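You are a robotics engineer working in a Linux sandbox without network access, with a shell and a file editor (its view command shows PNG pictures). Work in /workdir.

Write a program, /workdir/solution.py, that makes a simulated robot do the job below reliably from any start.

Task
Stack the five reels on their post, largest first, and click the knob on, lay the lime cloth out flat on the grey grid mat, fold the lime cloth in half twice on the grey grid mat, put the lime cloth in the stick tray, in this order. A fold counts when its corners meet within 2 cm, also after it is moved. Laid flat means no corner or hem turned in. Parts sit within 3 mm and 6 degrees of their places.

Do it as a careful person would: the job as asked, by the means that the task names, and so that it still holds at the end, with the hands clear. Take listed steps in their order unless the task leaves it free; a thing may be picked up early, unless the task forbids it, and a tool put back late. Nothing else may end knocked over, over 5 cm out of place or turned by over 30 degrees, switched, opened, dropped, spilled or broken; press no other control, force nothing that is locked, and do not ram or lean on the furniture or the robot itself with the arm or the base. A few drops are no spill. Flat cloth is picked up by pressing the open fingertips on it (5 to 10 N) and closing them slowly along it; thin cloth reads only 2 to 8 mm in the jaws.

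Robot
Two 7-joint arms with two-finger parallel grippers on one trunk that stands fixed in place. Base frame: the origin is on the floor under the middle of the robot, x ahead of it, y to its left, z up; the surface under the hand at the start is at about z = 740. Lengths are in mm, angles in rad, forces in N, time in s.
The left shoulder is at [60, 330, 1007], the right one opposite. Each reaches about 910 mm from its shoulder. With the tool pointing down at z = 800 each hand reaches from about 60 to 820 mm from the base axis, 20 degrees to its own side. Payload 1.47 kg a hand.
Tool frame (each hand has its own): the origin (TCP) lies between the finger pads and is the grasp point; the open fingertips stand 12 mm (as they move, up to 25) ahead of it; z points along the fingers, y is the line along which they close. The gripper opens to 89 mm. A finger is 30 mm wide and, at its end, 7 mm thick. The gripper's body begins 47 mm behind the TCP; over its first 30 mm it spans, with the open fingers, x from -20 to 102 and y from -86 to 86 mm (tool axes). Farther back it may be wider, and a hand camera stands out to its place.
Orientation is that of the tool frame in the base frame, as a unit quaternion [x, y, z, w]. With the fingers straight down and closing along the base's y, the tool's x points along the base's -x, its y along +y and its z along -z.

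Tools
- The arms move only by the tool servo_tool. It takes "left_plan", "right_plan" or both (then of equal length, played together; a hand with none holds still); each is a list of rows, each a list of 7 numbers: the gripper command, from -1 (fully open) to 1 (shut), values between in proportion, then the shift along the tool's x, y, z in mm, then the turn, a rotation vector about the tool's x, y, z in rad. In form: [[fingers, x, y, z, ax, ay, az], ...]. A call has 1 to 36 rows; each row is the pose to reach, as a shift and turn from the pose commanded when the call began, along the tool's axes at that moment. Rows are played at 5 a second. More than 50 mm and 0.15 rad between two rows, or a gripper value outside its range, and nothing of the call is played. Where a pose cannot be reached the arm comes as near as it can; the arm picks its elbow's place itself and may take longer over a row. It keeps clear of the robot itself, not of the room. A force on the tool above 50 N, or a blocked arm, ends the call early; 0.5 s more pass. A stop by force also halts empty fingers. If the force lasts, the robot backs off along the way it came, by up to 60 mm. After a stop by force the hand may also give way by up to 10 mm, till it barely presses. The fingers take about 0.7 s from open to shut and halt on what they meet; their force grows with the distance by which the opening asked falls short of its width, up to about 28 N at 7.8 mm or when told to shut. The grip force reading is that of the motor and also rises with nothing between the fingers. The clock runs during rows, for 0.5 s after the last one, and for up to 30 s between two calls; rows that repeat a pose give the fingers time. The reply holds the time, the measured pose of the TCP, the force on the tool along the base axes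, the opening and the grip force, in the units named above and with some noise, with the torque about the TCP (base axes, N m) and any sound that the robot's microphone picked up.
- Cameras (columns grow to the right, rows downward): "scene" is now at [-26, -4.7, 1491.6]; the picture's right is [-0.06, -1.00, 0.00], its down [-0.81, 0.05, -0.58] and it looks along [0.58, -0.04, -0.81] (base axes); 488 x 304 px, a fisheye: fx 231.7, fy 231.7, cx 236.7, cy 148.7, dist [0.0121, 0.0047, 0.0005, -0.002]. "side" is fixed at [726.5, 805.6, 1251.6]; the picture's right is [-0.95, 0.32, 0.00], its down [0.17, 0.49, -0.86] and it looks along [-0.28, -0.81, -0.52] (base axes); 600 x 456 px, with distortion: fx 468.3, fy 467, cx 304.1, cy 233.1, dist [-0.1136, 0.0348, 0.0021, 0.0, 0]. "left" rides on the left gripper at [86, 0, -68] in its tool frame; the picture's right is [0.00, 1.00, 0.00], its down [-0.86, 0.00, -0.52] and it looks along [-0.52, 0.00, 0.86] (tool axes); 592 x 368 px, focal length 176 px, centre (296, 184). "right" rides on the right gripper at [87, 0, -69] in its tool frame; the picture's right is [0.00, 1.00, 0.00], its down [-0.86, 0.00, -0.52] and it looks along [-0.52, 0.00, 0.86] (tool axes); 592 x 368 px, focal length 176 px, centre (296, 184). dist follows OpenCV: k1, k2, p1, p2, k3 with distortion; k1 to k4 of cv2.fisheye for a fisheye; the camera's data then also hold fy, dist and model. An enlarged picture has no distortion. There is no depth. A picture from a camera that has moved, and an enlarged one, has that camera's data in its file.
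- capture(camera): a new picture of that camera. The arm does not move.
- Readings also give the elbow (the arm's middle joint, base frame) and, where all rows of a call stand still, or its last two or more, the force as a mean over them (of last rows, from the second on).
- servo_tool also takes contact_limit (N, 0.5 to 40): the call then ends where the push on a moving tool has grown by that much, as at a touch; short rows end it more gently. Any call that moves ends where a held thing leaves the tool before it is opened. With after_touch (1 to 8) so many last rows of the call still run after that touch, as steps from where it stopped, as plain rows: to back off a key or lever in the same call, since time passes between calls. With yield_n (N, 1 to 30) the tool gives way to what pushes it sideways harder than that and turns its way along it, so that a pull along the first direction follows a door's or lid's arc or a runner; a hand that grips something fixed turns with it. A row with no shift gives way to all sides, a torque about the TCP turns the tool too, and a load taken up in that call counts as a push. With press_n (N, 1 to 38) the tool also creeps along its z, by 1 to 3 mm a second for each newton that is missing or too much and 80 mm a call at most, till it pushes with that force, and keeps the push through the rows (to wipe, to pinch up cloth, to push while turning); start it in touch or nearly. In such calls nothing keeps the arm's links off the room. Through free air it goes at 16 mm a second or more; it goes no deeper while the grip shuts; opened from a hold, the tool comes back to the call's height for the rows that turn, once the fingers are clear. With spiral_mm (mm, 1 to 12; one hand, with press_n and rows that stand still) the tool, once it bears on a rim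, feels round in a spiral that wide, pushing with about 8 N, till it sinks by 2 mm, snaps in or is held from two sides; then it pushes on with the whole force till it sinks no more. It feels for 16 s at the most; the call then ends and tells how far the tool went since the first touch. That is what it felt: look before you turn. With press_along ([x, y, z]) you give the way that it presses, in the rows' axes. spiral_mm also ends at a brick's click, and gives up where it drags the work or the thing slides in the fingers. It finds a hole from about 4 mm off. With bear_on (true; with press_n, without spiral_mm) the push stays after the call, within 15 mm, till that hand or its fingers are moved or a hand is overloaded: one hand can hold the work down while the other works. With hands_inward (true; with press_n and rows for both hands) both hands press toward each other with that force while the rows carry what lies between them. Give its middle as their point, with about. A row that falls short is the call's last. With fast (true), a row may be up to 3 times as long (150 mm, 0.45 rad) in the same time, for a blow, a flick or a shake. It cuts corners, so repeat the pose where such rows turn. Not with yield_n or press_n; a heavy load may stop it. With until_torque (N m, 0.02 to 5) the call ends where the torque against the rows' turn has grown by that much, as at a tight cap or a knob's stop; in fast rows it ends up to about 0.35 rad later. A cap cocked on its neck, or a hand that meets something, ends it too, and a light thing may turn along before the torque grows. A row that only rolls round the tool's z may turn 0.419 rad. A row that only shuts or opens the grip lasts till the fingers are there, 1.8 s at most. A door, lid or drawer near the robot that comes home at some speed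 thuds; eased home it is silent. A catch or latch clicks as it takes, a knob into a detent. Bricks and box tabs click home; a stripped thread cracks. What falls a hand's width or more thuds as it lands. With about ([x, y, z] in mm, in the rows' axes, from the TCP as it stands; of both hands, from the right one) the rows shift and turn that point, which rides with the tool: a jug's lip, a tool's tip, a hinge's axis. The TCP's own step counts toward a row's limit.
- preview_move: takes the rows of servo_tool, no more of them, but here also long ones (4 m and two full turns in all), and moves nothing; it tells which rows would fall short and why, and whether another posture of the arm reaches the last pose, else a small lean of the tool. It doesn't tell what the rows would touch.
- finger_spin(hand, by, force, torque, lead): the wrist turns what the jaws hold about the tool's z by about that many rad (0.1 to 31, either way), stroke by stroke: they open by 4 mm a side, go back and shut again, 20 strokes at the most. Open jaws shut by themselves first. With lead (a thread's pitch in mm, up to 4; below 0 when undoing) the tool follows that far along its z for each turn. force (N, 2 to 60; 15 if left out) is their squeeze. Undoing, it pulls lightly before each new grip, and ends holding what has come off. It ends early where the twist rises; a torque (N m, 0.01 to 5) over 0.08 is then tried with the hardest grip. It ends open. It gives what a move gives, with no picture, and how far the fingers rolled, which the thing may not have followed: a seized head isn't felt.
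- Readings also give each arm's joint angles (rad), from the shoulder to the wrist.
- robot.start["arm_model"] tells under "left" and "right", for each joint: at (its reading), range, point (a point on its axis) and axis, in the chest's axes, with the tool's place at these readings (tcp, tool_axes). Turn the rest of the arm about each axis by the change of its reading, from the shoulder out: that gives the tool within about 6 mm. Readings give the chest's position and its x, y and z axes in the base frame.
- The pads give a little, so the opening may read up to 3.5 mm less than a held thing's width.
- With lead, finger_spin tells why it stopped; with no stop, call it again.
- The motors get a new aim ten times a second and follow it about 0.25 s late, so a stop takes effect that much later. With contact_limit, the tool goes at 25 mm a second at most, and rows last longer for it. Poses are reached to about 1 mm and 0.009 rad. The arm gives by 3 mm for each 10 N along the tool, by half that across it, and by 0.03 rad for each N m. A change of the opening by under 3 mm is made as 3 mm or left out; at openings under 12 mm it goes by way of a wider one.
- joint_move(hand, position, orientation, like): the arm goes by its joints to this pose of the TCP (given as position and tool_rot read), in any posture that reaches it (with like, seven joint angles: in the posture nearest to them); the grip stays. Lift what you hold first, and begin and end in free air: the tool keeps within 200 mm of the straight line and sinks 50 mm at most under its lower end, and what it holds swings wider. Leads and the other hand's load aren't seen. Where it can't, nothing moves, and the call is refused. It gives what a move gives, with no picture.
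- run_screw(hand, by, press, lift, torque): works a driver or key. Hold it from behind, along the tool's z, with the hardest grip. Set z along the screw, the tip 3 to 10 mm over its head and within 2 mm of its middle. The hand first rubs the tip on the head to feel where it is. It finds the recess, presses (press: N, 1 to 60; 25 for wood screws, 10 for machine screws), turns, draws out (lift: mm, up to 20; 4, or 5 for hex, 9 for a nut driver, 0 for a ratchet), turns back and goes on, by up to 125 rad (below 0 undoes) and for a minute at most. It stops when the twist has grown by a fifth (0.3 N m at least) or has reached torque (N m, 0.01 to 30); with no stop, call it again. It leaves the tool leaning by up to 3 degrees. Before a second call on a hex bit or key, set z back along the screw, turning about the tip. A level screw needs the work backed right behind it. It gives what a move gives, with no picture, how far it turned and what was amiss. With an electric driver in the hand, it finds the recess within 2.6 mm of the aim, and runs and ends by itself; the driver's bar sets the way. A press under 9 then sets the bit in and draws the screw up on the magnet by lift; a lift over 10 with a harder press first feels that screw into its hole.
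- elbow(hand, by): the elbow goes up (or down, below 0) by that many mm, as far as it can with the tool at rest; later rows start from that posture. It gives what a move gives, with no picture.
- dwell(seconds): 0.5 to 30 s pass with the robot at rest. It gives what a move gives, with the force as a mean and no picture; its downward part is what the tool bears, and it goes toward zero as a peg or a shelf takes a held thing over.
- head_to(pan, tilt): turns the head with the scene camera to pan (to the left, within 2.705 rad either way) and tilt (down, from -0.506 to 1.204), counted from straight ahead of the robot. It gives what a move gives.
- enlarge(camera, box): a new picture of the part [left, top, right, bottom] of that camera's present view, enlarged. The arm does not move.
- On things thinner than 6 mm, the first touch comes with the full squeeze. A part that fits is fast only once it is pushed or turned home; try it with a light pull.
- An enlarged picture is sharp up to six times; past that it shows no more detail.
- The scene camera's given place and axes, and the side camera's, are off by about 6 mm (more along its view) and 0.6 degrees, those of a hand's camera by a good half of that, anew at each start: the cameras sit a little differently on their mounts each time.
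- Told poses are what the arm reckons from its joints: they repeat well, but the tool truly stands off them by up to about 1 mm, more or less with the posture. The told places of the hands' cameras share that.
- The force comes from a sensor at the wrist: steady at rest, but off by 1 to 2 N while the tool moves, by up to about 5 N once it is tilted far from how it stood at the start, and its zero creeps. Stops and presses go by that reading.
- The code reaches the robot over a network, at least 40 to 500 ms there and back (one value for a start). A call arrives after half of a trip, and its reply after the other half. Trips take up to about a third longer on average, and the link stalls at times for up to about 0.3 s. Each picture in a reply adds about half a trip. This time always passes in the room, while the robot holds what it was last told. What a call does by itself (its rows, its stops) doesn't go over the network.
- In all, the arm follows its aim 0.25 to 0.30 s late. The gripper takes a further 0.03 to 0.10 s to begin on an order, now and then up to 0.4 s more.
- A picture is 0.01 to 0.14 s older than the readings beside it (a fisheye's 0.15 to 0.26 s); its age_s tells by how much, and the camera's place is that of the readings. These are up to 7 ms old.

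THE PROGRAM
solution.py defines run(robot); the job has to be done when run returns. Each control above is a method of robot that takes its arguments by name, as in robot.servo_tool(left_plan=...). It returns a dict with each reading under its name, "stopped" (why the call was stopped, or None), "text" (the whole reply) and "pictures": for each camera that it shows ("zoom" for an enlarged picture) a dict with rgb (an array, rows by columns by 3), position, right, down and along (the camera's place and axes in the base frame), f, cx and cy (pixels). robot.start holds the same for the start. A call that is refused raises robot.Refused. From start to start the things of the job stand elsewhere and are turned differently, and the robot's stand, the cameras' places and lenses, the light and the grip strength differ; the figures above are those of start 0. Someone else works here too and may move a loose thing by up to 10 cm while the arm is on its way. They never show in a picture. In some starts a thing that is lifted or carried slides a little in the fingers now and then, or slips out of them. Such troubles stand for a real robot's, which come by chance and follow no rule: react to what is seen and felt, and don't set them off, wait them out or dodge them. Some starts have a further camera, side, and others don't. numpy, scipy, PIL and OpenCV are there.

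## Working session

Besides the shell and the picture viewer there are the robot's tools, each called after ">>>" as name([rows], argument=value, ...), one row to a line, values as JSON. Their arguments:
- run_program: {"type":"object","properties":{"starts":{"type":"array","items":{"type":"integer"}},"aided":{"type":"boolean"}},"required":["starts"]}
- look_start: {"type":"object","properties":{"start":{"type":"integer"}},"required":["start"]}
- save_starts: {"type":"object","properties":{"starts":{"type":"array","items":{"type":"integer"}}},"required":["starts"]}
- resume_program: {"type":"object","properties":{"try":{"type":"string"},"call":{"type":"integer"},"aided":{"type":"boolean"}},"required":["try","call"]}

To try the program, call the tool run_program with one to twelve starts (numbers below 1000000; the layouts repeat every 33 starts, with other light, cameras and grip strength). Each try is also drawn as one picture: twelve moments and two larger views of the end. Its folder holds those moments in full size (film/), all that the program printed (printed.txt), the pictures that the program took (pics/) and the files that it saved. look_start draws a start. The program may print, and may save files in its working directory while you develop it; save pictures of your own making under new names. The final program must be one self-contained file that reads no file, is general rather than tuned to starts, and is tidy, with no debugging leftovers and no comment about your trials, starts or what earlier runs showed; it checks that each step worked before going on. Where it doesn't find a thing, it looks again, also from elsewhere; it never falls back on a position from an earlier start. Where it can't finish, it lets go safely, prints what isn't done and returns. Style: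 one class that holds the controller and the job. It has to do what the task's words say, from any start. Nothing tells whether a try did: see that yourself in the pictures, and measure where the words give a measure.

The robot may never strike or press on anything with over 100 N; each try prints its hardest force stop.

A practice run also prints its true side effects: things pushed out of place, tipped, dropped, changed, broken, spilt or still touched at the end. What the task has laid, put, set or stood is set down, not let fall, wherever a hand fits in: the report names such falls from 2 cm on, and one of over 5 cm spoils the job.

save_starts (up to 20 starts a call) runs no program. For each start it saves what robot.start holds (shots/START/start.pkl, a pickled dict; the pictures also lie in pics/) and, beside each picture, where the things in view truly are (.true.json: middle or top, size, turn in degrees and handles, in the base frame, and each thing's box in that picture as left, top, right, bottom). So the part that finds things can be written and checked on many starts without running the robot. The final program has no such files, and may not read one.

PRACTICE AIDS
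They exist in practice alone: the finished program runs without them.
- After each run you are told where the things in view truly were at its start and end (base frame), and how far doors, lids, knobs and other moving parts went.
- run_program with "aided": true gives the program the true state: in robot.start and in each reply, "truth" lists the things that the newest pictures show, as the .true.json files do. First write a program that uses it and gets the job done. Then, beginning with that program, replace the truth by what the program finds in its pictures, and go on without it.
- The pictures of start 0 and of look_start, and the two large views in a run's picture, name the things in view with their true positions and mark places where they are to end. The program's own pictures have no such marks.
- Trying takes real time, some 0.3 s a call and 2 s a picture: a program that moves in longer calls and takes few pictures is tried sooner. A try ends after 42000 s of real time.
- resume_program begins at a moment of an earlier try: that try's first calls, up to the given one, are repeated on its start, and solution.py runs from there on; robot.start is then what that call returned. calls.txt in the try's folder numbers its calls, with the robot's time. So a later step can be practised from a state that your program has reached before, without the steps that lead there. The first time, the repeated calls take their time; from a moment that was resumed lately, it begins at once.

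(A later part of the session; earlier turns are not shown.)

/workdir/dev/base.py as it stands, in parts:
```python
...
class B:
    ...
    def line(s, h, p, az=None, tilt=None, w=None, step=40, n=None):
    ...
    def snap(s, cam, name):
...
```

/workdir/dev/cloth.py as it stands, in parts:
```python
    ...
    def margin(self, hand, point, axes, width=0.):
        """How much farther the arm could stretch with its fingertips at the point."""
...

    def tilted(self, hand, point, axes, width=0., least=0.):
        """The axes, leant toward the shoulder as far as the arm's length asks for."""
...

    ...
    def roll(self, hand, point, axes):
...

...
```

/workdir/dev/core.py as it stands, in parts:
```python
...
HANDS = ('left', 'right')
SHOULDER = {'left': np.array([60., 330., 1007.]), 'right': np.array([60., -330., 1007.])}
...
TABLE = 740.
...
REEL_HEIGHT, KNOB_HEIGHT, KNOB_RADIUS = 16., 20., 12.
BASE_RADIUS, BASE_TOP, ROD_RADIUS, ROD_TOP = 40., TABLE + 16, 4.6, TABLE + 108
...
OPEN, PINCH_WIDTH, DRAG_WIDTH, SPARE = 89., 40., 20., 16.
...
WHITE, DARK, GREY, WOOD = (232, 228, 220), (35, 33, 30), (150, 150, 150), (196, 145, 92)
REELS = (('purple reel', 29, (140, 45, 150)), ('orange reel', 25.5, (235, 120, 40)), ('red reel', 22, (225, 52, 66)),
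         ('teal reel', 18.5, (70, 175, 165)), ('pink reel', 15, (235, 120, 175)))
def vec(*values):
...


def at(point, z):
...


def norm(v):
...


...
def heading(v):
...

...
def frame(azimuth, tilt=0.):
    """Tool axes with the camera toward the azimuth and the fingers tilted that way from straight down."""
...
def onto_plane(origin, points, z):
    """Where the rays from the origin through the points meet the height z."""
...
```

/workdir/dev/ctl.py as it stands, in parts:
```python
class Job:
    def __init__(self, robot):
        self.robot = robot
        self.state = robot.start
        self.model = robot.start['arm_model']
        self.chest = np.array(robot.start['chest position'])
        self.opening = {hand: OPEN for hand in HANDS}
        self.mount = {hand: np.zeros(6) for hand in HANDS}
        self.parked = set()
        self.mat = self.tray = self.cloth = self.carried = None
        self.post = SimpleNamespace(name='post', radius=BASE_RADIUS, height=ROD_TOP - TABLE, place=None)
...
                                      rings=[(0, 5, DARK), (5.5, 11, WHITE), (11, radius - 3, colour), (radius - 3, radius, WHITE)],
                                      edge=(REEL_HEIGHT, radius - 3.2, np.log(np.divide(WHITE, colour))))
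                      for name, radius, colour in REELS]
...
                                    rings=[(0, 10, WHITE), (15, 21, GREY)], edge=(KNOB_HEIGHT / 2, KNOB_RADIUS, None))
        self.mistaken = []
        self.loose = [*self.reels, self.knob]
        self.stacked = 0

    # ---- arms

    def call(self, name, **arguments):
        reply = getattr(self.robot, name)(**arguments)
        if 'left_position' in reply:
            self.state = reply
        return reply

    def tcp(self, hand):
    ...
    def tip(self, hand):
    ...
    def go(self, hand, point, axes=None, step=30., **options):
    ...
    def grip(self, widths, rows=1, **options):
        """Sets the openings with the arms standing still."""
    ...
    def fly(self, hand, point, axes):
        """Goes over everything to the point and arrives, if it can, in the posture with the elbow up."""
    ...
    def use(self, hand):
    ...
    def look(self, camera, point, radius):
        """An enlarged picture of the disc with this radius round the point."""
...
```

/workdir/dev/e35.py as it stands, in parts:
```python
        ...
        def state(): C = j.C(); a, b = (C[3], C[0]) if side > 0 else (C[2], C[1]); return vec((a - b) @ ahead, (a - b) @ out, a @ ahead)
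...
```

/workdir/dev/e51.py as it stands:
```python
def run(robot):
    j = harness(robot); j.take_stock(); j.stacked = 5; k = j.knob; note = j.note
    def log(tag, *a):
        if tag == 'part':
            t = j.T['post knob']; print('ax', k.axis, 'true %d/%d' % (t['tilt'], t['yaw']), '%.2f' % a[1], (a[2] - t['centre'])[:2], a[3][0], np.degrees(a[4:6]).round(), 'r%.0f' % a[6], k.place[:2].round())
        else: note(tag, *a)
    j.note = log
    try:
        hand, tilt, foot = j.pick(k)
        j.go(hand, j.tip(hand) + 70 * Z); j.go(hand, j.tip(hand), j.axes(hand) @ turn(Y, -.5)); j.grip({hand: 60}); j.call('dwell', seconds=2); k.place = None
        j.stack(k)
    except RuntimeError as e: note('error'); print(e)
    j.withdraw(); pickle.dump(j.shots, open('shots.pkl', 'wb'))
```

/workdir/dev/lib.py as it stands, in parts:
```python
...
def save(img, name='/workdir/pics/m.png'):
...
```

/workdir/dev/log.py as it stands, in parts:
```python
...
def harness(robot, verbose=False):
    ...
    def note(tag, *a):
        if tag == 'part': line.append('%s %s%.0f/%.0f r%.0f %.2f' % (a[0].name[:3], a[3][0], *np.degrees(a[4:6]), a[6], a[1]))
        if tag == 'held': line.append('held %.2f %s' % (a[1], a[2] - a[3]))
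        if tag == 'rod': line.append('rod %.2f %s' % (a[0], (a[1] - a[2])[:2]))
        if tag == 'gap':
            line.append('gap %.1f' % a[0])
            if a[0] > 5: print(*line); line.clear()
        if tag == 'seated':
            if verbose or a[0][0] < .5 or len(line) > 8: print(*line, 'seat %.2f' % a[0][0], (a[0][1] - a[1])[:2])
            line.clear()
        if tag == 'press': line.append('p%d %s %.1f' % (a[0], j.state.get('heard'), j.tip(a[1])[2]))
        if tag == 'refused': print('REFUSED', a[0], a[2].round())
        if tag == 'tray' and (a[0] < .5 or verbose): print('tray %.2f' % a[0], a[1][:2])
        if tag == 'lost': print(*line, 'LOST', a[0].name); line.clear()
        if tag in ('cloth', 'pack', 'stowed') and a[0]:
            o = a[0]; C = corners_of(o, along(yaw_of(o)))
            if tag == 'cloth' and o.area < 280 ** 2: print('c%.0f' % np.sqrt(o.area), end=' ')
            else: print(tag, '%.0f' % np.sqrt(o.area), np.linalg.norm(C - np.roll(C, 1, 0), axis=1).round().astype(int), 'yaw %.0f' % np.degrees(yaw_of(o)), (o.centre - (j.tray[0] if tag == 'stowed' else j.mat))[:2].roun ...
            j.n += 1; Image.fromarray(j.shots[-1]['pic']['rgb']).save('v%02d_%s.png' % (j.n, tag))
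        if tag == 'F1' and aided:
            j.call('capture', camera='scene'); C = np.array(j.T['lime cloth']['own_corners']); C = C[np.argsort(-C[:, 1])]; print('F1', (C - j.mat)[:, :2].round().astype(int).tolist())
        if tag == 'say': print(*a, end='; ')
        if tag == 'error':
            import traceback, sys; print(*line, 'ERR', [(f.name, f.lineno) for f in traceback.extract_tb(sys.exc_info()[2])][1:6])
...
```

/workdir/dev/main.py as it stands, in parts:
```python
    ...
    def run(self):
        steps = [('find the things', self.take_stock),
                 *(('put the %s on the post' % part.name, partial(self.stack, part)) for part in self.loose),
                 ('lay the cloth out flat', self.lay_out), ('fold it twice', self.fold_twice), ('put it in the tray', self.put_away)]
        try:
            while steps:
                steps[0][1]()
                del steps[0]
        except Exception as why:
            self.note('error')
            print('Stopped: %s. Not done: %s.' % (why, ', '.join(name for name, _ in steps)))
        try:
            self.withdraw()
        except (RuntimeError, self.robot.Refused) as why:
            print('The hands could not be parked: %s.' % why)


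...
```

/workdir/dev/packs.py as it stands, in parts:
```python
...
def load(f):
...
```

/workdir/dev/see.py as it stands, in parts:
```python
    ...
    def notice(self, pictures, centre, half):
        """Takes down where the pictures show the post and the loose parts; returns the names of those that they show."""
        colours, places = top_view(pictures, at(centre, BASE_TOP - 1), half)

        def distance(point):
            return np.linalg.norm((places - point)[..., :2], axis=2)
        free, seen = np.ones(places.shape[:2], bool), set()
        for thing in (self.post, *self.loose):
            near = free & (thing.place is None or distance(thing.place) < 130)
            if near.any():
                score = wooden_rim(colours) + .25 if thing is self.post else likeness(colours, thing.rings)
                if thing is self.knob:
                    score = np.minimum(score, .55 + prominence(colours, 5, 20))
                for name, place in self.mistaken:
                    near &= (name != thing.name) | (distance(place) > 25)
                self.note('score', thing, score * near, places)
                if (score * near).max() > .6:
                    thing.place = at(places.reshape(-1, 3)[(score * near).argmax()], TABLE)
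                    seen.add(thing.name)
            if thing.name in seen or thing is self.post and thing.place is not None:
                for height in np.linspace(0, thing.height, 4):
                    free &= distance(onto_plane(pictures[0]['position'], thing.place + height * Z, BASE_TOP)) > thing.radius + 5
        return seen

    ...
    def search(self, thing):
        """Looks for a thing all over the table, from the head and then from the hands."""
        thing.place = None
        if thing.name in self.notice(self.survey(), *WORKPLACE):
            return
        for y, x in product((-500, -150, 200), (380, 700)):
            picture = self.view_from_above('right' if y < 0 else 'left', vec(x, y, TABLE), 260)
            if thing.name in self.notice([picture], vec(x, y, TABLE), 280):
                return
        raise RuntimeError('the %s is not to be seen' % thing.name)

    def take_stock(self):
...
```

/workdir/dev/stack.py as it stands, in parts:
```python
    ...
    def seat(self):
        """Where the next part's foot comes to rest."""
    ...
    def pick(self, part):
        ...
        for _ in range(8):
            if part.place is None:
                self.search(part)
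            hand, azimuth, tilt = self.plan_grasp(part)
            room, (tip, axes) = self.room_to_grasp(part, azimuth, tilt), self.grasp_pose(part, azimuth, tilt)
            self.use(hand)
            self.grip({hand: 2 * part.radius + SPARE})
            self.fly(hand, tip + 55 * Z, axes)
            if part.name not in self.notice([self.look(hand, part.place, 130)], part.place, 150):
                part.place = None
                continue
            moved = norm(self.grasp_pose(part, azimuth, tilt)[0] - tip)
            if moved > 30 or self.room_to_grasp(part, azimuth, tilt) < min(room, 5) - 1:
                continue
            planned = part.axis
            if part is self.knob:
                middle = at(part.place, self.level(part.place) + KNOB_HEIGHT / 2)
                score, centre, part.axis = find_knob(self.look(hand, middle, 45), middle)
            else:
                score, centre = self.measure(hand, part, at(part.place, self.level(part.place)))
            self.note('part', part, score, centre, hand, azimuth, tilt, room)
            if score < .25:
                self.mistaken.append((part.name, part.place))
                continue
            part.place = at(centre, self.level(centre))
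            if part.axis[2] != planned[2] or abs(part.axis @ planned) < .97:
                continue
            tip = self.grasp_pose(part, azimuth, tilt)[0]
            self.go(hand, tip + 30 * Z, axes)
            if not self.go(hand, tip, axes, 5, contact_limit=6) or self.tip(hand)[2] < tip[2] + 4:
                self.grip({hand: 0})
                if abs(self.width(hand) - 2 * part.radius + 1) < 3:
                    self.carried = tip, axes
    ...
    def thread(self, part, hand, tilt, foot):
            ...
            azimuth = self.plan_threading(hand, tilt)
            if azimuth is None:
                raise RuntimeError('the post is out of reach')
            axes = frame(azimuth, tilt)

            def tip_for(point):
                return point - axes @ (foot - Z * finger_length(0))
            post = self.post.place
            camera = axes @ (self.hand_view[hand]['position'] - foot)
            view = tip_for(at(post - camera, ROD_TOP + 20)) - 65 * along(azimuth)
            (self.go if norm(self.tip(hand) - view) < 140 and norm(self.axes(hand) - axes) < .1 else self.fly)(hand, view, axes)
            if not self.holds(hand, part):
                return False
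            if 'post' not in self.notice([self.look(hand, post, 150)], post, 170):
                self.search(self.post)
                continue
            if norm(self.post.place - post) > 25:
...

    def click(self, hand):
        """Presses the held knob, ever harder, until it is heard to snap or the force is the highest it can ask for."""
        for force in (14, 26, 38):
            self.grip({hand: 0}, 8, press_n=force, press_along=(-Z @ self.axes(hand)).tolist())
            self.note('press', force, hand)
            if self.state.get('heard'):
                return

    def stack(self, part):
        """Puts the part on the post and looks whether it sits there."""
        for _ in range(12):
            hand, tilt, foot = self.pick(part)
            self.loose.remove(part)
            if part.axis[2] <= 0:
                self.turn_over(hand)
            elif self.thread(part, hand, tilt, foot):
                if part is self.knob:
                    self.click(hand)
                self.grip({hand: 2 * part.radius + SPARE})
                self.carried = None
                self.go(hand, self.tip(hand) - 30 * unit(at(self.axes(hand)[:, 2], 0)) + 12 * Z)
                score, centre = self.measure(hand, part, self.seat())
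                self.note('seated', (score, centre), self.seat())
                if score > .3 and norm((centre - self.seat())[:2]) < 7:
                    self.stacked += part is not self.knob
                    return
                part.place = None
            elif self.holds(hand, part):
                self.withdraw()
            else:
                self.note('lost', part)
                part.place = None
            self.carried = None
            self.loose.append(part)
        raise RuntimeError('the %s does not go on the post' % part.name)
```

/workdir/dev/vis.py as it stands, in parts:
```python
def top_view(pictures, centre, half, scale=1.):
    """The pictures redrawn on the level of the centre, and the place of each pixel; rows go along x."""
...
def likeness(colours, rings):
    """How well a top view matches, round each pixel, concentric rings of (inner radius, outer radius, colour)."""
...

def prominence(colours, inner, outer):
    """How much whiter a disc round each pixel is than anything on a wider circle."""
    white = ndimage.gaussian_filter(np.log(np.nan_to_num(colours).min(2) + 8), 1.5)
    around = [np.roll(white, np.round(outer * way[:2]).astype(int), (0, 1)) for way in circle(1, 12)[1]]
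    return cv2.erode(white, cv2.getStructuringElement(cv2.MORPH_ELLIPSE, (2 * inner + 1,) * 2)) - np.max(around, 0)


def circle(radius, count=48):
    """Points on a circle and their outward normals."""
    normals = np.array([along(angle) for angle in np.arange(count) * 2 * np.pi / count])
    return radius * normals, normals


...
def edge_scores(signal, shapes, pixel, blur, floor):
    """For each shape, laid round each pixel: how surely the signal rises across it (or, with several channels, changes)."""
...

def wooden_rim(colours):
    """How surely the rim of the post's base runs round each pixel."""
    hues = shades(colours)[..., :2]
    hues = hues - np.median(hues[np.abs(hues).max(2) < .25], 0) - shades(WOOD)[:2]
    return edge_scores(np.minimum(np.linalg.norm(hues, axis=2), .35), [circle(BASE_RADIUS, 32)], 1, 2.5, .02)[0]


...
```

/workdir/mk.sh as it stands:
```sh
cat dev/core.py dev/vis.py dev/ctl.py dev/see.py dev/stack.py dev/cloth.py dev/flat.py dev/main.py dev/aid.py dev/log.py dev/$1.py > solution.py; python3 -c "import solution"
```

>>> run_program(starts=[118,119,121,124,130], aided=true)

```text
start 118: the program ran to its end; ended at 186 s after 127 calls; force stops 0; side effects: none; picture: runs/086_start118/film.png
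truly, at the start (base frame, mm): ribbon post middle [381.0, -161.0, 794.0], turned -79.0 degrees; purple satin reel middle [400.0, -346.0, 748.0], turned -32.0 degrees; orange satin reel middle [400.0, 155.0, 748.0], turned 39.0 degrees; red satin reel middle [386.0, -506.0, 748.0], turned -175.0 degrees; teal satin reel middle [487.0, 138.0, 748.0], turned -142.0 degrees; pink satin reel middle [623.0, -517.0, 748.0], turned 162.0 degrees; post knob middle [659.0, -446.0, 750.0], turned -150.0 degrees; lime cloth middle [635.0, -229.0, 742.0], its own corners [[490.0, -60.0, 743.0], [468.0, -362.0, 743.0], [771.0, -390.0, 743.0], [793.0, -89.0, 745.0]], 100% lying open; grey grid mat top [635.0, -205.0, 742.0], turned 90.0 degrees; stick tray top [733.0, 136.0, 744.0], turned -94.0 degrees; stick tray middle [733.0, 136.0, 752.0], turned -94.0 degrees
truly, at the end (base frame, mm): ribbon post middle [381.0, -161.0, 794.0], turned -79.0 degrees; purple satin reel middle [400.0, -346.0, 748.0], turned -32.0 degrees; orange satin reel middle [400.0, 155.0, 748.0], turned 39.0 degrees; red satin reel middle [386.0, -506.0, 748.0], turned -175.0 degrees; teal satin reel middle [487.0, 138.0, 748.0], turned -142.0 degrees; pink satin reel middle [623.0, -517.0, 748.0], turned 162.0 degrees; post knob middle [335.0, 9.0, 750.0], turned 118.0 degrees; lime cloth middle [635.0, -229.0, 742.0], its own corners [[490.0, -60.0, 743.0], [468.0, -362.0, 743.0], [771.0, -390.0, 743.0], [793.0, -89.0, 745.0]], 100% lying open; grey grid mat top [635.0, -205.0, 742.0], turned 90.0 degrees; stick tray top [733.0, 136.0, 744.0], turned -94.0 degrees; brown shipping carton back bottom flap middle [408.0, 670.0, 752.0], turned to 0.0 degrees (shut 90.0, open 0.0); brown shipping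 carton right bottom flap middle [412.0, 635.0, 745.0], turned to -0.0 degrees (shut 90.0, open 0.0); brown shipping carton back wall middle [502.0, 670.0, 752.0], turned to 178.0 degrees (shut 90.0, open 0.0); brown shipping carton front bottom flap middle [408.0, 840.0, 742.0], turned to 0.0 degrees (shut 90.0, open 0.0); brown shipping carton right wall middle [502.0, 635.0, 745.0], turned to 2.0 degrees (shut 90.0, open 0.0); red tape gun middle [466.0, 444.0, 769.0], turned 10.0 degrees
truly, parts that move: brown shipping carton back bottom flap turns from 90 (shut) to 0 (open) degrees: 0 at the start, 0 to 0 on the way, 0 at the end; brown shipping carton right bottom flap turns from 90 (shut) to 0 (open) degrees: -0 at the start, -0 to -0 on the way, -0 at the end; brown shipping carton back wall turns from 90 (shut) to 0 (open) degrees: 178 at the start, 178 to 178 on the way, 178 at the end; brown shipping carton front bottom flap turns from 90 (shut) to 0 (open) degrees: 0 at the start, 0 to 0 on the way, 0 at the end; brown shipping carton left bottom flap turns from 90 (shut) to 0 (open) degrees: 0 at the start, 0 to 0 on the way, 0 at the end; brown shipping carton right wall turns from 90 (shut) to 0 (open) degrees: 2 at the start, 2 to 2 on the way, 2 at the end
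ax [0. 0. 1.] true 0/-150 0.55 [-1.8 -0.2] r [345.  30.] r27 [ 660. -447.]
ax [1.  0.3 0. ] true 90/104 0.49 [-2.5  0.2] r [345.  30.] r79 [ 536. -428.]
ax [1.  0.3 0. ] true 90/104 0.58 [1.  0.2] r [18. 55.] r29 [ 538. -424.]
ERR [('stack', 896), ('pick', 786), ('search', 685)]
the knob is not to be seen

start 119: the program ran to its end; ended at 149 s after 103 calls; force stops 0; side effects: none; picture: runs/086_start119/film.png
truly, at the start (base frame, mm): ribbon post middle [435.0, 60.0, 796.0], turned -76.0 degrees; purple satin reel middle [653.0, -374.0, 748.0], turned -37.0 degrees; orange satin reel middle [523.0, 171.0, 748.0], turned -86.0 degrees; red satin reel middle [356.0, -84.0, 748.0], turned -81.0 degrees; teal satin reel middle [445.0, 289.0, 748.0], turned -83.0 degrees; pink satin reel middle [861.0, -256.0, 748.0], turned -114.0 degrees; post knob middle [352.0, -408.0, 750.0], turned -128.0 degrees; lime cloth middle [658.0, -146.0, 742.0], its own corners [[457.0, -54.0, 743.0], [563.0, -337.0, 741.0], [849.0, -236.0, 741.0], [743.0, 47.0, 745.0]], 100% lying open; grey grid mat top [635.0, -105.0, 742.0], turned 90.0 degrees; stick tray top [701.0, 238.0, 744.0], turned -98.0 degrees; stick tray middle [701.0, 238.0, 752.0], turned -98.0 degrees; red tape gun middle [466.0, 544.0, 769.0], turned 10.0 degrees
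truly, at the end (base frame, mm): ribbon post middle [433.0, 60.0, 795.0], turned -79.0 degrees; purple satin reel middle [653.0, -374.0, 748.0], turned -37.0 degrees; orange satin reel middle [523.0, 171.0, 748.0], turned -86.0 degrees; red satin reel middle [356.0, -84.0, 748.0], turned -81.0 degrees; teal satin reel middle [445.0, 289.0, 748.0], turned -83.0 degrees; pink satin reel middle [861.0, -256.0, 748.0], turned -114.0 degrees; post knob middle [431.0, 60.0, 848.0], turned 166.0 degrees; lime cloth middle [658.0, -146.0, 742.0], its own corners [[457.0, -54.0, 743.0], [563.0, -337.0, 741.0], [849.0, -236.0, 741.0], [743.0, 47.0, 745.0]], 100% lying open; grey grid mat top [635.0, -105.0, 742.0], turned 90.0 degrees; stick tray top [701.0, 238.0, 744.0], turned -98.0 degrees; brown shipping carton right bottom flap middle [412.0, 735.0, 745.0], turned to -0.0 degrees (shut 90.0, open 0.0); brown shipping carton back bottom flap middle [408.0, 770.0, 752.0], turned to 0.0 degrees (shut 90.0, open 0.0); red tape gun middle [466.0, 544.0, 769.0], turned 10.0 degrees
truly, parts that move: brown shipping carton right bottom flap turns from 90 (shut) to 0 (open) degrees: -0 at the start, -0 to -0 on the way, -0 at the end; brown shipping carton back bottom flap turns from 90 (shut) to 0 (open) degrees: 0 at the start, 0 to 0 on the way, 0 at the end; brown shipping carton back wall turns from 90 (shut) to 0 (open) degrees: 178 at the start, 178 to 178 on the way, 178 at the end
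ax [0. 0. 1.] true 0/-128 0.49 [0.  0.2] l [285.  30.] r216 [ 352. -412.]
  SHORT servo_tool left hand out of reach, approached as far as the arm can: row 3 (row 3: the arm is stretched; short 
ax [0. 0. 1.] true 0/128 0.52 [-0.2  0.8] l [300.  30.] r168 [ 388. -354.]
held 0.54 [-1.5  0.   0. ] rod 0.58 [-2.8 -0.2] gap 11.7
held 0.57 [ 2.2 -1.5  0. ] rod 0.57 [-3.2 -0.2] gap 3.3 p14 None 850.1 p26 None 838.7 p38 snap 793.3 seat 0.41 [-5.8 -0.8]

start 121: the program ran to its end; ended at 187 s after 112 calls; force stops 0; side effects: none; picture: runs/086_start121/film.png
truly, at the start (base frame, mm): ribbon post middle [395.0, -245.0, 794.0], turned 93.0 degrees; purple satin reel middle [550.0, -498.0, 748.0], turned -56.0 degrees; orange satin reel middle [385.0, -111.0, 748.0], turned -160.0 degrees; red satin reel middle [405.0, -333.0, 748.0], turned -122.0 degrees; teal satin reel middle [381.0, 47.0, 748.0], turned -11.0 degrees; pink satin reel middle [481.0, -330.0, 748.0], turned -99.0 degrees; post knob middle [720.0, -520.0, 750.0], turned 20.0 degrees; lime cloth middle [691.0, -236.0, 742.0], its own corners [[540.0, -74.0, 743.0], [530.0, -376.0, 743.0], [833.0, -391.0, 743.0], [843.0, -89.0, 745.0]], 100% lying open; grey grid mat top [685.0, -255.0, 742.0], turned 90.0 degrees; stick tray top [773.0, 78.0, 744.0], turned -95.0 degrees
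truly, at the end (base frame, mm): ribbon post middle [395.0, -245.0, 794.0], turned 93.0 degrees; purple satin reel middle [550.0, -498.0, 748.0], turned -56.0 degrees; orange satin reel middle [385.0, -111.0, 748.0], turned -160.0 degrees; red satin reel middle [405.0, -333.0, 748.0], turned -122.0 degrees; teal satin reel middle [381.0, 47.0, 748.0], turned -11.0 degrees; pink satin reel middle [481.0, -330.0, 748.0], turned -99.0 degrees; post knob middle [716.0, -462.0, 750.0], turned 4.0 degrees; lime cloth middle [691.0, -236.0, 742.0], its own corners [[540.0, -74.0, 743.0], [530.0, -376.0, 743.0], [833.0, -391.0, 743.0], [843.0, -89.0, 745.0]], 100% lying open; grey grid mat top [685.0, -255.0, 742.0], turned 90.0 degrees; stick tray top [773.0, 78.0, 744.0], turned -95.0 degrees; brown shipping carton back bottom flap middle [458.0, 620.0, 752.0], turned to 0.0 degrees (shut 90.0, open 0.0); brown shipping carton right bottom flap middle [462.0, 585.0, 745.0], turned to -0.0 degrees (shut 90.0, open 0.0); brown shipping carton front bottom flap middle [458.0, 790.0, 742.0], turned to 0.0 degrees (shut 90.0, open 0.0); brown shipping carton left bottom flap middle [462.0, 825.0, 749.0], turned to 0.0 degrees (shut 90.0, open 0.0)
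truly, parts that move: brown shipping carton back bottom flap turns from 90 (shut) to 0 (open) degrees: 0 at the start, 0 to 0 on the way, 0 at the end; brown shipping carton right bottom flap turns from 90 (shut) to 0 (open) degrees: -0 at the start, -0 to -0 on the way, -0 at the end; brown shipping carton front bottom flap turns from 90 (shut) to 0 (open) degrees: 0 at the start, 0 to 0 on the way, 0 at the end; brown shipping carton left bottom flap turns from 90 (shut) to 0 (open) degrees: 0 at the start, 0 to 0 on the way, 0 at the end; brown shipping carton right wall turns from 90 (shut) to 0 (open) degrees: 2 at the start, 2 to 2 on the way, 2 at the end; brown shipping carton back wall turns from 90 (shut) to 0 (open) degrees: 178 at the start, 178 to 178 on the way, 178 at the end
ax [0. 0. 1.] true 0/20 0.57 [ 0.  -0.2] r [345.  30.] r77 [ 723. -520.]
ERR [('stack', 896), ('pick', 786), ('search', 685)]
the knob is not to be seen

start 124: the program ran to its end; ended at 177 s after 123 calls; force stops 0; side effects: none; picture: runs/086_start124/film.png
truly, at the start (base frame, mm): ribbon post middle [421.0, 17.0, 794.0], turned 49.0 degrees; purple satin reel middle [843.0, -373.0, 748.0], turned 139.0 degrees; orange satin reel middle [486.0, 150.0, 748.0], turned -52.0 degrees; red satin reel middle [452.0, -397.0, 748.0], turned 21.0 degrees; teal satin reel middle [374.0, 204.0, 748.0], turned -35.0 degrees; pink satin reel middle [459.0, -284.0, 748.0], turned 67.0 degrees; post knob middle [685.0, -377.0, 750.0], turned 138.0 degrees; lime cloth middle [698.0, -117.0, 742.0], its own corners [[499.0, -19.0, 743.0], [597.0, -305.0, 742.0], [886.0, -213.0, 743.0], [789.0, 73.0, 745.0]], 100% lying open; grey grid mat top [685.0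, -105.0, 742.0], turned 90.0 degrees; stick tray top [731.0, 225.0, 744.0], turned -93.0 degrees; yellow painting t-shirt middle [640.0, -719.0, 765.0], its own corners (two of the hem, then the upper outer ends) [[630.0, -742.0, 741.0], [624.0, -719.0, 793.0], [590.0, -803.0, 741.0], [600.0, -623.0, 741.0]], the middle of its top edge [767.0, -780.0, 747.0], 21% lying open
truly, at the end (base frame, mm): ribbon post middle [421.0, 17.0, 794.0], turned 49.0 degrees; purple satin reel middle [843.0, -373.0, 748.0], turned 139.0 degrees; orange satin reel middle [486.0, 150.0, 748.0], turned -52.0 degrees; red satin reel middle [452.0, -397.0, 748.0], turned 21.0 degrees; teal satin reel middle [374.0, 204.0, 748.0], turned -35.0 degrees; pink satin reel middle [459.0, -284.0, 748.0], turned 67.0 degrees; post knob middle [341.0, -204.0, 750.0], turned 144.0 degrees; lime cloth middle [698.0, -117.0, 742.0], its own corners [[499.0, -19.0, 743.0], [597.0, -305.0, 742.0], [886.0, -213.0, 743.0], [789.0, 73.0, 745.0]], 100% lying open; grey grid mat top [685.0, -105.0, 742.0], turned 90.0 degrees; stick tray top [731.0, 225.0, 744.0], turned -93.0 degrees; brown shipping carton right bottom flap middle [462.0, 735.0, 745.0], turned to -0.0 degrees (shut 90.0, open 0.0); brown shipping carton back bottom flap middle [458.0, 770.0, 752.0], turned to 0.0 degrees (shut 90.0, open 0.0)
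truly, parts that move: brown shipping carton right bottom flap turns from 90 (shut) to 0 (open) degrees: -0 at the start, -0 to -0 on the way, -0 at the end; brown shipping carton back bottom flap turns from 90 (shut) to 0 (open) degrees: 0 at the start, 0 to 0 on the way, 0 at the end
ax [0. 0. 1.] true 0/138 0.55 [-0.8  0.5] r [ 0. 30.] r118 [ 686. -376.]
ax [1. 0. 0.] true 90/-92 0.61 [-2.8 -1. ] r [15. 30.] r64 [ 549. -233.]
ax [1. 0. 0.] true 90/-92 0.61 [-0.8 -1.2] l [ 0. 55.] r28 [ 549. -236.]
ERR [('stack', 896), ('pick', 786), ('search', 685)]
the knob is not to be seen

start 130: the program ran to its end; ended at 252 s after 173 calls; force stops 0; side effects: none; picture: runs/086_start130/film.png
truly, at the start (base frame, mm): ribbon post middle [545.0, 182.0, 794.0], turned 145.0 degrees; purple satin reel middle [739.0, -493.0, 748.0], turned 63.0 degrees; orange satin reel middle [403.0, 109.0, 748.0], turned -113.0 degrees; red satin reel middle [575.0, -569.0, 748.0], turned -120.0 degrees; teal satin reel middle [537.0, 75.0, 748.0], turned -162.0 degrees; pink satin reel middle [432.0, -204.0, 748.0], turned -16.0 degrees; post knob middle [442.0, -432.0, 750.0], turned 39.0 degrees; lime cloth middle [716.0, -242.0, 742.0], its own corners [[541.0, -105.0, 743.0], [579.0, -405.0, 741.0], [881.0, -373.0, 743.0], [843.0, -73.0, 745.0]], 100% lying open; grey grid mat top [685.0, -205.0, 742.0], turned 90.0 degrees; stick tray top [775.0, 133.0, 744.0], turned -86.0 degrees; stick tray middle [775.0, 133.0, 752.0], turned -86.0 degrees; red tape gun middle [516.0, 444.0, 769.0], turned 10.0 degrees; shipping label middle [752.0, 425.0, 815.0], turned -90.0 degrees
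truly, at the end (base frame, mm): ribbon post middle [545.0, 182.0, 794.0], turned 145.0 degrees; purple satin reel middle [739.0, -493.0, 748.0], turned 63.0 degrees; orange satin reel middle [403.0, 109.0, 748.0], turned -113.0 degrees; red satin reel middle [575.0, -569.0, 748.0], turned -120.0 degrees; teal satin reel middle [537.0, 75.0, 748.0], turned -162.0 degrees; pink satin reel middle [432.0, -204.0, 748.0], turned -16.0 degrees; post knob middle [471.0, -305.0, 751.0], turned -42.0 degrees; lime cloth middle [716.0, -242.0, 742.0], its own corners [[541.0, -105.0, 743.0], [579.0, -405.0, 741.0], [881.0, -373.0, 743.0], [843.0, -73.0, 745.0]], 100% lying open; grey grid mat top [685.0, -205.0, 742.0], turned 90.0 degrees; stick tray top [775.0, 133.0, 744.0], turned -86.0 degrees; brown shipping carton back bottom flap middle [458.0, 670.0, 752.0], turned to 0.0 degrees (shut 90.0, open 0.0); brown shipping carton right bottom flap middle [462.0, 635.0, 745.0], turned to -0.0 degrees (shut 90.0, open 0.0)
truly, parts that move: brown shipping carton back bottom flap turns from 90 (shut) to 0 (open) degrees: 0 at the start, 0 to 0 on the way, 0 at the end; brown shipping carton right bottom flap turns from 90 (shut) to 0 (open) degrees: -0 at the start, -0 to -0 on the way, -0 at the end
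ax [0. 0. 1.] true 0/39 0.69 [0. 1.] l [300.  38.] r126 [ 443. -431.]
  SHORT servo_tool left hand out of reach, approached as far as the arm can: row 2 (row 2: the arm is stretched; short 
ax [0.7 0.7 0. ] true 90/-42 0.61 [-0.5  0.8] l [300.  30.] r62 [ 472. -304.]
ERR [('stack', 896), ('pick', 819)]
the knob could not be grasped
```

```bash
cd /workdir; python3 - <<'E'
import sys; sys.path.insert(0,'dev')
from lib import *
T=[]
for st in (118,121,124,130):
    S=pickle.load(open('runs/086_start%d/shots.pkl'%st,'rb')); k=S[-1]['T']['post knob']; c=vec(*k['centre']); print(st,k['tilt'],[(s['cam'][0],int(s['tag'])) for s in S[-22:]])
    row=[]
    for cam,tag in (('scene',260),('h',260),('h',130)):
        best=None
        for s in S[::-1]:
            if (s['cam']=='scene')==(cam=='scene') and s['tag']==tag and norm(np.subtract(s['T']['post knob']['centre'],c))<5:
                col,_=top_view([s['pic']],c,40,3.5)
                if np.isfinite(col).mean()>.9 and (best is None or norm(s['at']-c)<best[0]): best=(norm(s['at']-c),col)
        row.append(best[1] if best else np.zeros((280,280,3)))
    T.append(np.vstack(row))
save(np.hstack(T))
E
```

```text
118 180 [('s', 260), ('s', 260), ('s', 260), ('s', 260), ('r', 130), ('r', 45), ('r', 130), ('r', 45), ('r', 130), ('r', 130), ('s', 260), ('s', 260), ('s', 260), ('s', 260), ('s', 260), ('s', 260), ('r', 260), ('r', 260), ('r', 260), ('r', 260), ('l', 260), ('l', 260)]
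121 180 [('s', 260), ('s', 260), ('s', 260), ('s', 260), ('r', 260), ('r', 260), ('r', 260), ('r', 260), ('l', 260), ('r', 130), ('s', 260), ('s', 260), ('s', 260), ('s', 260), ('s', 260), ('s', 260), ('r', 260), ('r', 260), ('r', 260), ('r', 260), ('l', 260), ('l', 260)]
124 180 [('s', 260), ('s', 260), ('s', 260), ('s', 260), ('s', 260), ('r', 130), ('r', 45), ('l', 130), ('l', 45), ('l', 130), ('s', 260), ('s', 260), ('s', 260), ('s', 260), ('s', 260), ('s', 260), ('r', 260), ('r', 260), ('r', 260), ('r', 260), ('l', 260), ('l', 260)]
130 90 [('r', 130), ('s', 260), ('s', 260), ('s', 260), ('s', 260), ('s', 260), ('s', 260), ('r', 130), ('s', 260), ('s', 260), ('s', 260), ('s', 260), ('s', 260), ('s', 260), ('r', 130), ('s', 260), ('s', 260), ('s', 260), ('s', 260), ('s', 260), ('s', 260), ('r', 130)]
```

View /workdir/pics/m.png

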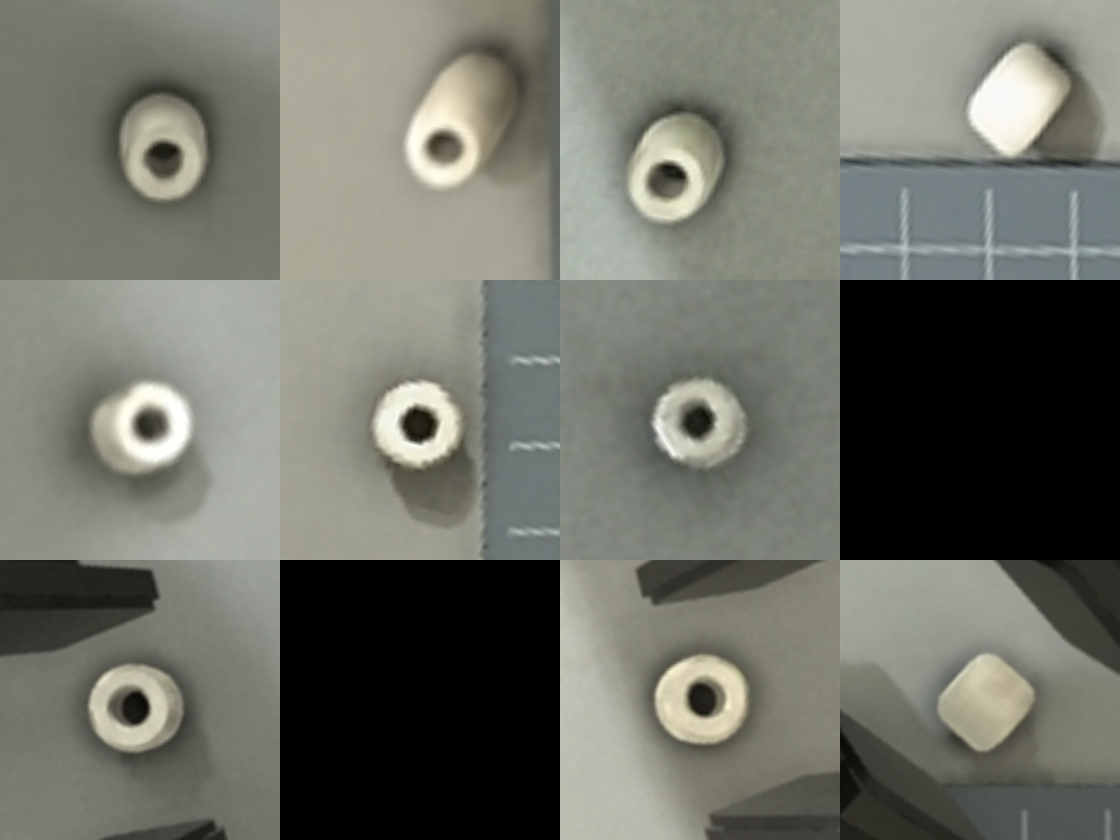

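```bash
cd /workdir && python3 - <<'E'
import sys; sys.path.insert(0,'dev')
from lib import *
rings=[(0, 10, WHITE), (15, 21, GREY)]
def sc(col,close):
    if close:
        col=np.where(np.isfinite(col),cv2.morphologyEx(np.nan_to_num(col),cv2.MORPH_CLOSE,cv2.getStructuringElement(cv2.MORPH_ELLIPSE,(close,close))),np.nan)
    return np.minimum(likeness(col,rings),.55+prominence(col,5,20))
for f in sorted(glob.glob('runs/08[56]_*/shots.pkl')):
    S=pickle.load(open(f,'rb')); out=[]; i=0; seen=set()
    while i<len(S):
        s=S[i]; k=s['T'].get('post knob'); n=6 if s['cam']=='scene' else 1
        if k and k['centre'][2]<760:
            c=vec(*k['centre']); key=(s['cam']=='scene',s['tag'],k['tilt'])
            if key not in seen and (n==6 or s['tag'] in(130,260) and norm((s['at']-c)[:2])<(60 if s['tag']==130 else 200)):
                seen.add(key)
                col,pl=top_view([t['pic'] for t in S[i:i+n]],*((vec(620,-110,755),(420,620)) if n==6 else (at(s['at'],755),150 if s['tag']==130 else 280)))
                d=np.linalg.norm((pl-c)[...,:2],axis=2); free=d>30
                for name,t in S[i+n-1]['T'].items():
                    if 'reel' in name or name=='ribbon post':
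                        for h in (0,.3,.6,1):
                            p=onto_plane(s['pic']['position'],at(t['centre'],740+h*(108 if 'post' in name else t['centre'][2]-732)),756)
                            free&=np.linalg.norm((pl-p)[...,:2],axis=2)>(45 if 'post' in name else t['size'][0]/2+5)
                r=[(lambda m:'%d/%d'%(100*m[d<22].max(),100*m[free].max()))(sc(col,cl)) for cl in (0,13)]
                out.append('%s%d%s %s'%(s['cam'][0].replace('l','h').replace('r','h'),s['tag']//100,'T%d'%k['tilt'] if k['tilt'] else '',' '.join(r)))
        i+=n
    print(f[5:17].replace('start',''),' | '.join(out))
E
```

```text
085_113 s2 90/58 94/58 | h1 70/41 80/42
085_114 s2 90/53 94/54 | h1 77/47 83/47
085_115 s2 89/62 93/61 | h1 67/40 70/42
085_116 s2 75/55 84/53 | h1 61/53 54/52
085_117 s2 82/57 79/52 | h1 68/44 70/44
085_118 s2 89/53 94/55 | h1 78/45 85/40 | s2T90 79/53 77/55 | h1T90 73/43 81/42
085_119 s2 79/67 86/67 | h1 70/54 76/53
085_120 s2 79/60 90/60 | h1 74/39 81/41
085_121 s2 71/57 76/54 | h1 76/41 79/46
085_122 s2 80/61 89/61 | h1 81/51 83/52
085_123 s2 83/60 86/60 | h1 77/41 81/41
085_124 s2 87/63 91/63 | h1 71/49 74/47
086_118 s2 89/53 92/55 | h1 76/43 78/41 | s2T90 75/53 84/54 | h1T90 71/40 75/40 | h1T180 28/64 95/64 | s2T180 15/53 95/55 | h2T180 14/49 89/49
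086_119 s2 79/66 86/66 | h1 67/54 76/54
086_121 s2 72/57 78/55 | h1 76/41 82/46 | s2T180 36/58 75/55 | h2T180 16/46 86/45
086_124 s2 88/62 93/63 | h1 72/49 69/49 | s2T90 74/55 70/54 | h1T90 80/42 74/45 | h1T180 21/51 71/51 | s2T180 11/54 67/54 | h2T180 6/50 96/51
086_130 s2 80/56 88/56 | h1 79/54 81/59 | s2T90 78/56 82/53 | h1T90 78/39 78/48
```

```bash
cd /workdir && python3 - <<'E'
v=open('dev/vis.py').read()
a=v.index('def prominence('); b=v.index('def circle(')
v=v[:a]+'''def disc(radius):
    return cv2.getStructuringElement(cv2.MORPH_ELLIPSE, (2 * radius + 1,) * 2)


def prominence(colours, inner, outer):
    """How much whiter a disc round each pixel is than anything on a wider circle."""
    white = ndimage.gaussian_filter(np.log(np.nan_to_num(colours).min(2) + 8), 1.5)
    around = [np.roll(white, np.round(outer * way[:2]).astype(int), (0, 1)) for way in circle(1, 12)[1]]
    return cv2.erode(white, disc(inner)) - np.max(around, 0)


def knob_likeness(colours):
    """How surely a small white lump, with or without a hole, stands at each pixel."""
    filled = cv2.morphologyEx(np.nan_to_num(colours), cv2.MORPH_CLOSE, disc(6)) + 0 * colours
    return np.max([np.minimum(likeness(view, [(0, 10, WHITE), (15, 21, GREY)]), .55 + prominence(view, 5, 20))
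                   for view in (colours, filled)], 0)


def reel_likeness(colours, radius, colour):
    return likeness(colours, [(0, 5, DARK), (5.5, 11, WHITE), (11, radius - 3, colour), (radius - 3, radius, WHITE)])


'''+v[b:]
v=v.replace('''def wooden_rim(colours):
    """How surely the rim of the post's base runs round each pixel."""''','''def post_likeness(colours):
    """How surely the wooden rim of the post's base runs round each pixel."""''').replace("    return edge_scores(np.minimum(np.linalg.norm(hues","    return .25 + edge_scores(np.minimum(np.linalg.norm(hues")
open('dev/vis.py','w').write(v)
k=open('dev/ctl.py').read()
a=k.index("        self.post = Simple"); b=k.index("        self.mistaken = []")
k=k[:a]+'''        self.post = SimpleNamespace(name='post', radius=BASE_RADIUS, height=ROD_TOP - TABLE, place=None, likeness=post_likeness)
        self.reels = [SimpleNamespace(name=name, radius=radius, height=REEL_HEIGHT, place=None, axis=Z,
                                      likeness=partial(reel_likeness, radius=radius, colour=colour),
                                      edge=(REEL_HEIGHT, radius - 3.2, np.log(np.divide(WHITE, colour))))
                      for name, radius, colour in REELS]
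        self.knob = SimpleNamespace(name='knob', radius=KNOB_RADIUS, height=KNOB_HEIGHT, place=None, axis=Z,
                                    likeness=knob_likeness, edge=(KNOB_HEIGHT / 2, KNOB_RADIUS, None))
'''+k[b:]
k=k.replace("        self.stacked = 0\n","        self.stacked = 0\n        self.snapped = False\n")
k=k.replace("            self.state = reply\n","            self.state = reply\n        self.snapped |= 'snap' in str(reply.get('heard'))\n")
open('dev/ctl.py','w').write(k)
e=open('dev/see.py').read()
e=e.replace('''                score = wooden_rim(colours) + .25 if thing is self.post else likeness(colours, thing.rings)
                if thing is self.knob:
                    score = np.minimum(score, .55 + prominence(colours, 5, 20))
''','''                score = thing.likeness(colours)
''')
open('dev/see.py','w').write(e)
s=open('dev/stack.py').read()
s=s.replace('''            if part.name not in self.notice([self.look(hand, part.place, 130)], part.place, 150):
                part.place = None
                continue
''','''            noticed = part.name in self.notice([self.look(hand, part.place, 130)], part.place, 150)
''')
s=s.replace('''            if score < .25:
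                self.mistaken.append((part.name, part.place))
                continue
''','''            if score < (.3 if noticed else .45):
                self.mistaken.append((part.name, part.place))
                part.place = None
                continue
''')
a=s.index('    def click(self'); b=s.index('    def stack(self')
s=s[:a]+'''    def click(self):
        """Presses shut fingertips on the knob, ever harder, until it is heard to snap."""
        top = self.seat() + KNOB_HEIGHT * Z
        grips = {hand: frame(heading(top - SHOULDER[hand])) for hand in HANDS}
        hand = max(HANDS, key=lambda hand: self.margin(hand, top, grips[hand]))
        axes = self.tilted(hand, top + 15 * Z, grips[hand])
        top = top + min(12, 300 * axes[2, 0]) * axes[:, 0]
        self.use(hand)
        self.fly(hand, top + 25 * Z, axes)
        self.grip({hand: 0})
        for force in (14, 27, 40, 40):
            if not self.snapped:
                self.go(hand, top + 8 * Z, axes, 10)
                self.go(hand, top - 20 * Z, axes, 1, contact_limit=force)
                self.note('press', force, hand)
        self.go(hand, top + 25 * Z, axes)
        self.grip({hand: OPEN})
        if not self.snapped:
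            raise RuntimeError('the knob does not click')

'''+s[b:]
s=s.replace('''                if part is self.knob:
                    self.click(hand)
''','')
open('dev/stack.py','w').write(s)
m=open('dev/main.py').read()
m=m.replace("""                 ('lay the cloth out flat', self.lay_out), ('fold it twice'""","""                 ('click the knob home', self.click), ('lay the cloth out flat', self.lay_out),
                 ('fold it twice'""")
open('dev/main.py','w').write(m)
l=open('dev/log.py').read()
l=l.replace("if tag == 'press': line.append('p%d %s %.1f' % (a[0], j.state.get('heard'), j.tip(a[1])[2]))","if tag == 'press': print('p%d %s %.1f f%.0f' % (a[0], j.state.get('heard'), j.tip(a[1])[2], j.state[a[1] + '_ft_force'][2]), end='; ')")
l=l.replace("if verbose or a[0][0] < .5 or len(line) > 8","if verbose or a[0][0] < .36 or len(line) > 4")
open('dev/log.py','w').write(l)
e=open('dev/e51.py').read().replace("j.stack(k)\n","j.stack(k); j.click()\n"); open('dev/e51.py','w').write(e)
E
grep -n "mistaken" dev/*.py | grep -v "baseline\|e[0-9]"
```

```text
dev/ctl.py:19:        self.mistaken = []
dev/see.py:33:                for name, place in self.mistaken:
dev/stack.py:82:                self.mistaken.append((part.name, part.place))
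```

```bash
cd /workdir && python3 - <<'E'
e=open('dev/see.py').read()
e=e.replace('''        raise RuntimeError('the %s is not to be seen' % thing.name)
''','''        if not self.mistaken:
            raise RuntimeError('the %s is not to be seen' % thing.name)
        self.mistaken.clear()
        self.search(thing)
''')
open('dev/see.py','w').write(e)
s=open('dev/stack.py').read()
s=s.replace('''            self.loose.remove(part)
''','''            self.loose.remove(part)
            self.snapped = False
''')
open('dev/stack.py','w').write(s)
E
sh mk.sh e51
```

```text
(no output)
```

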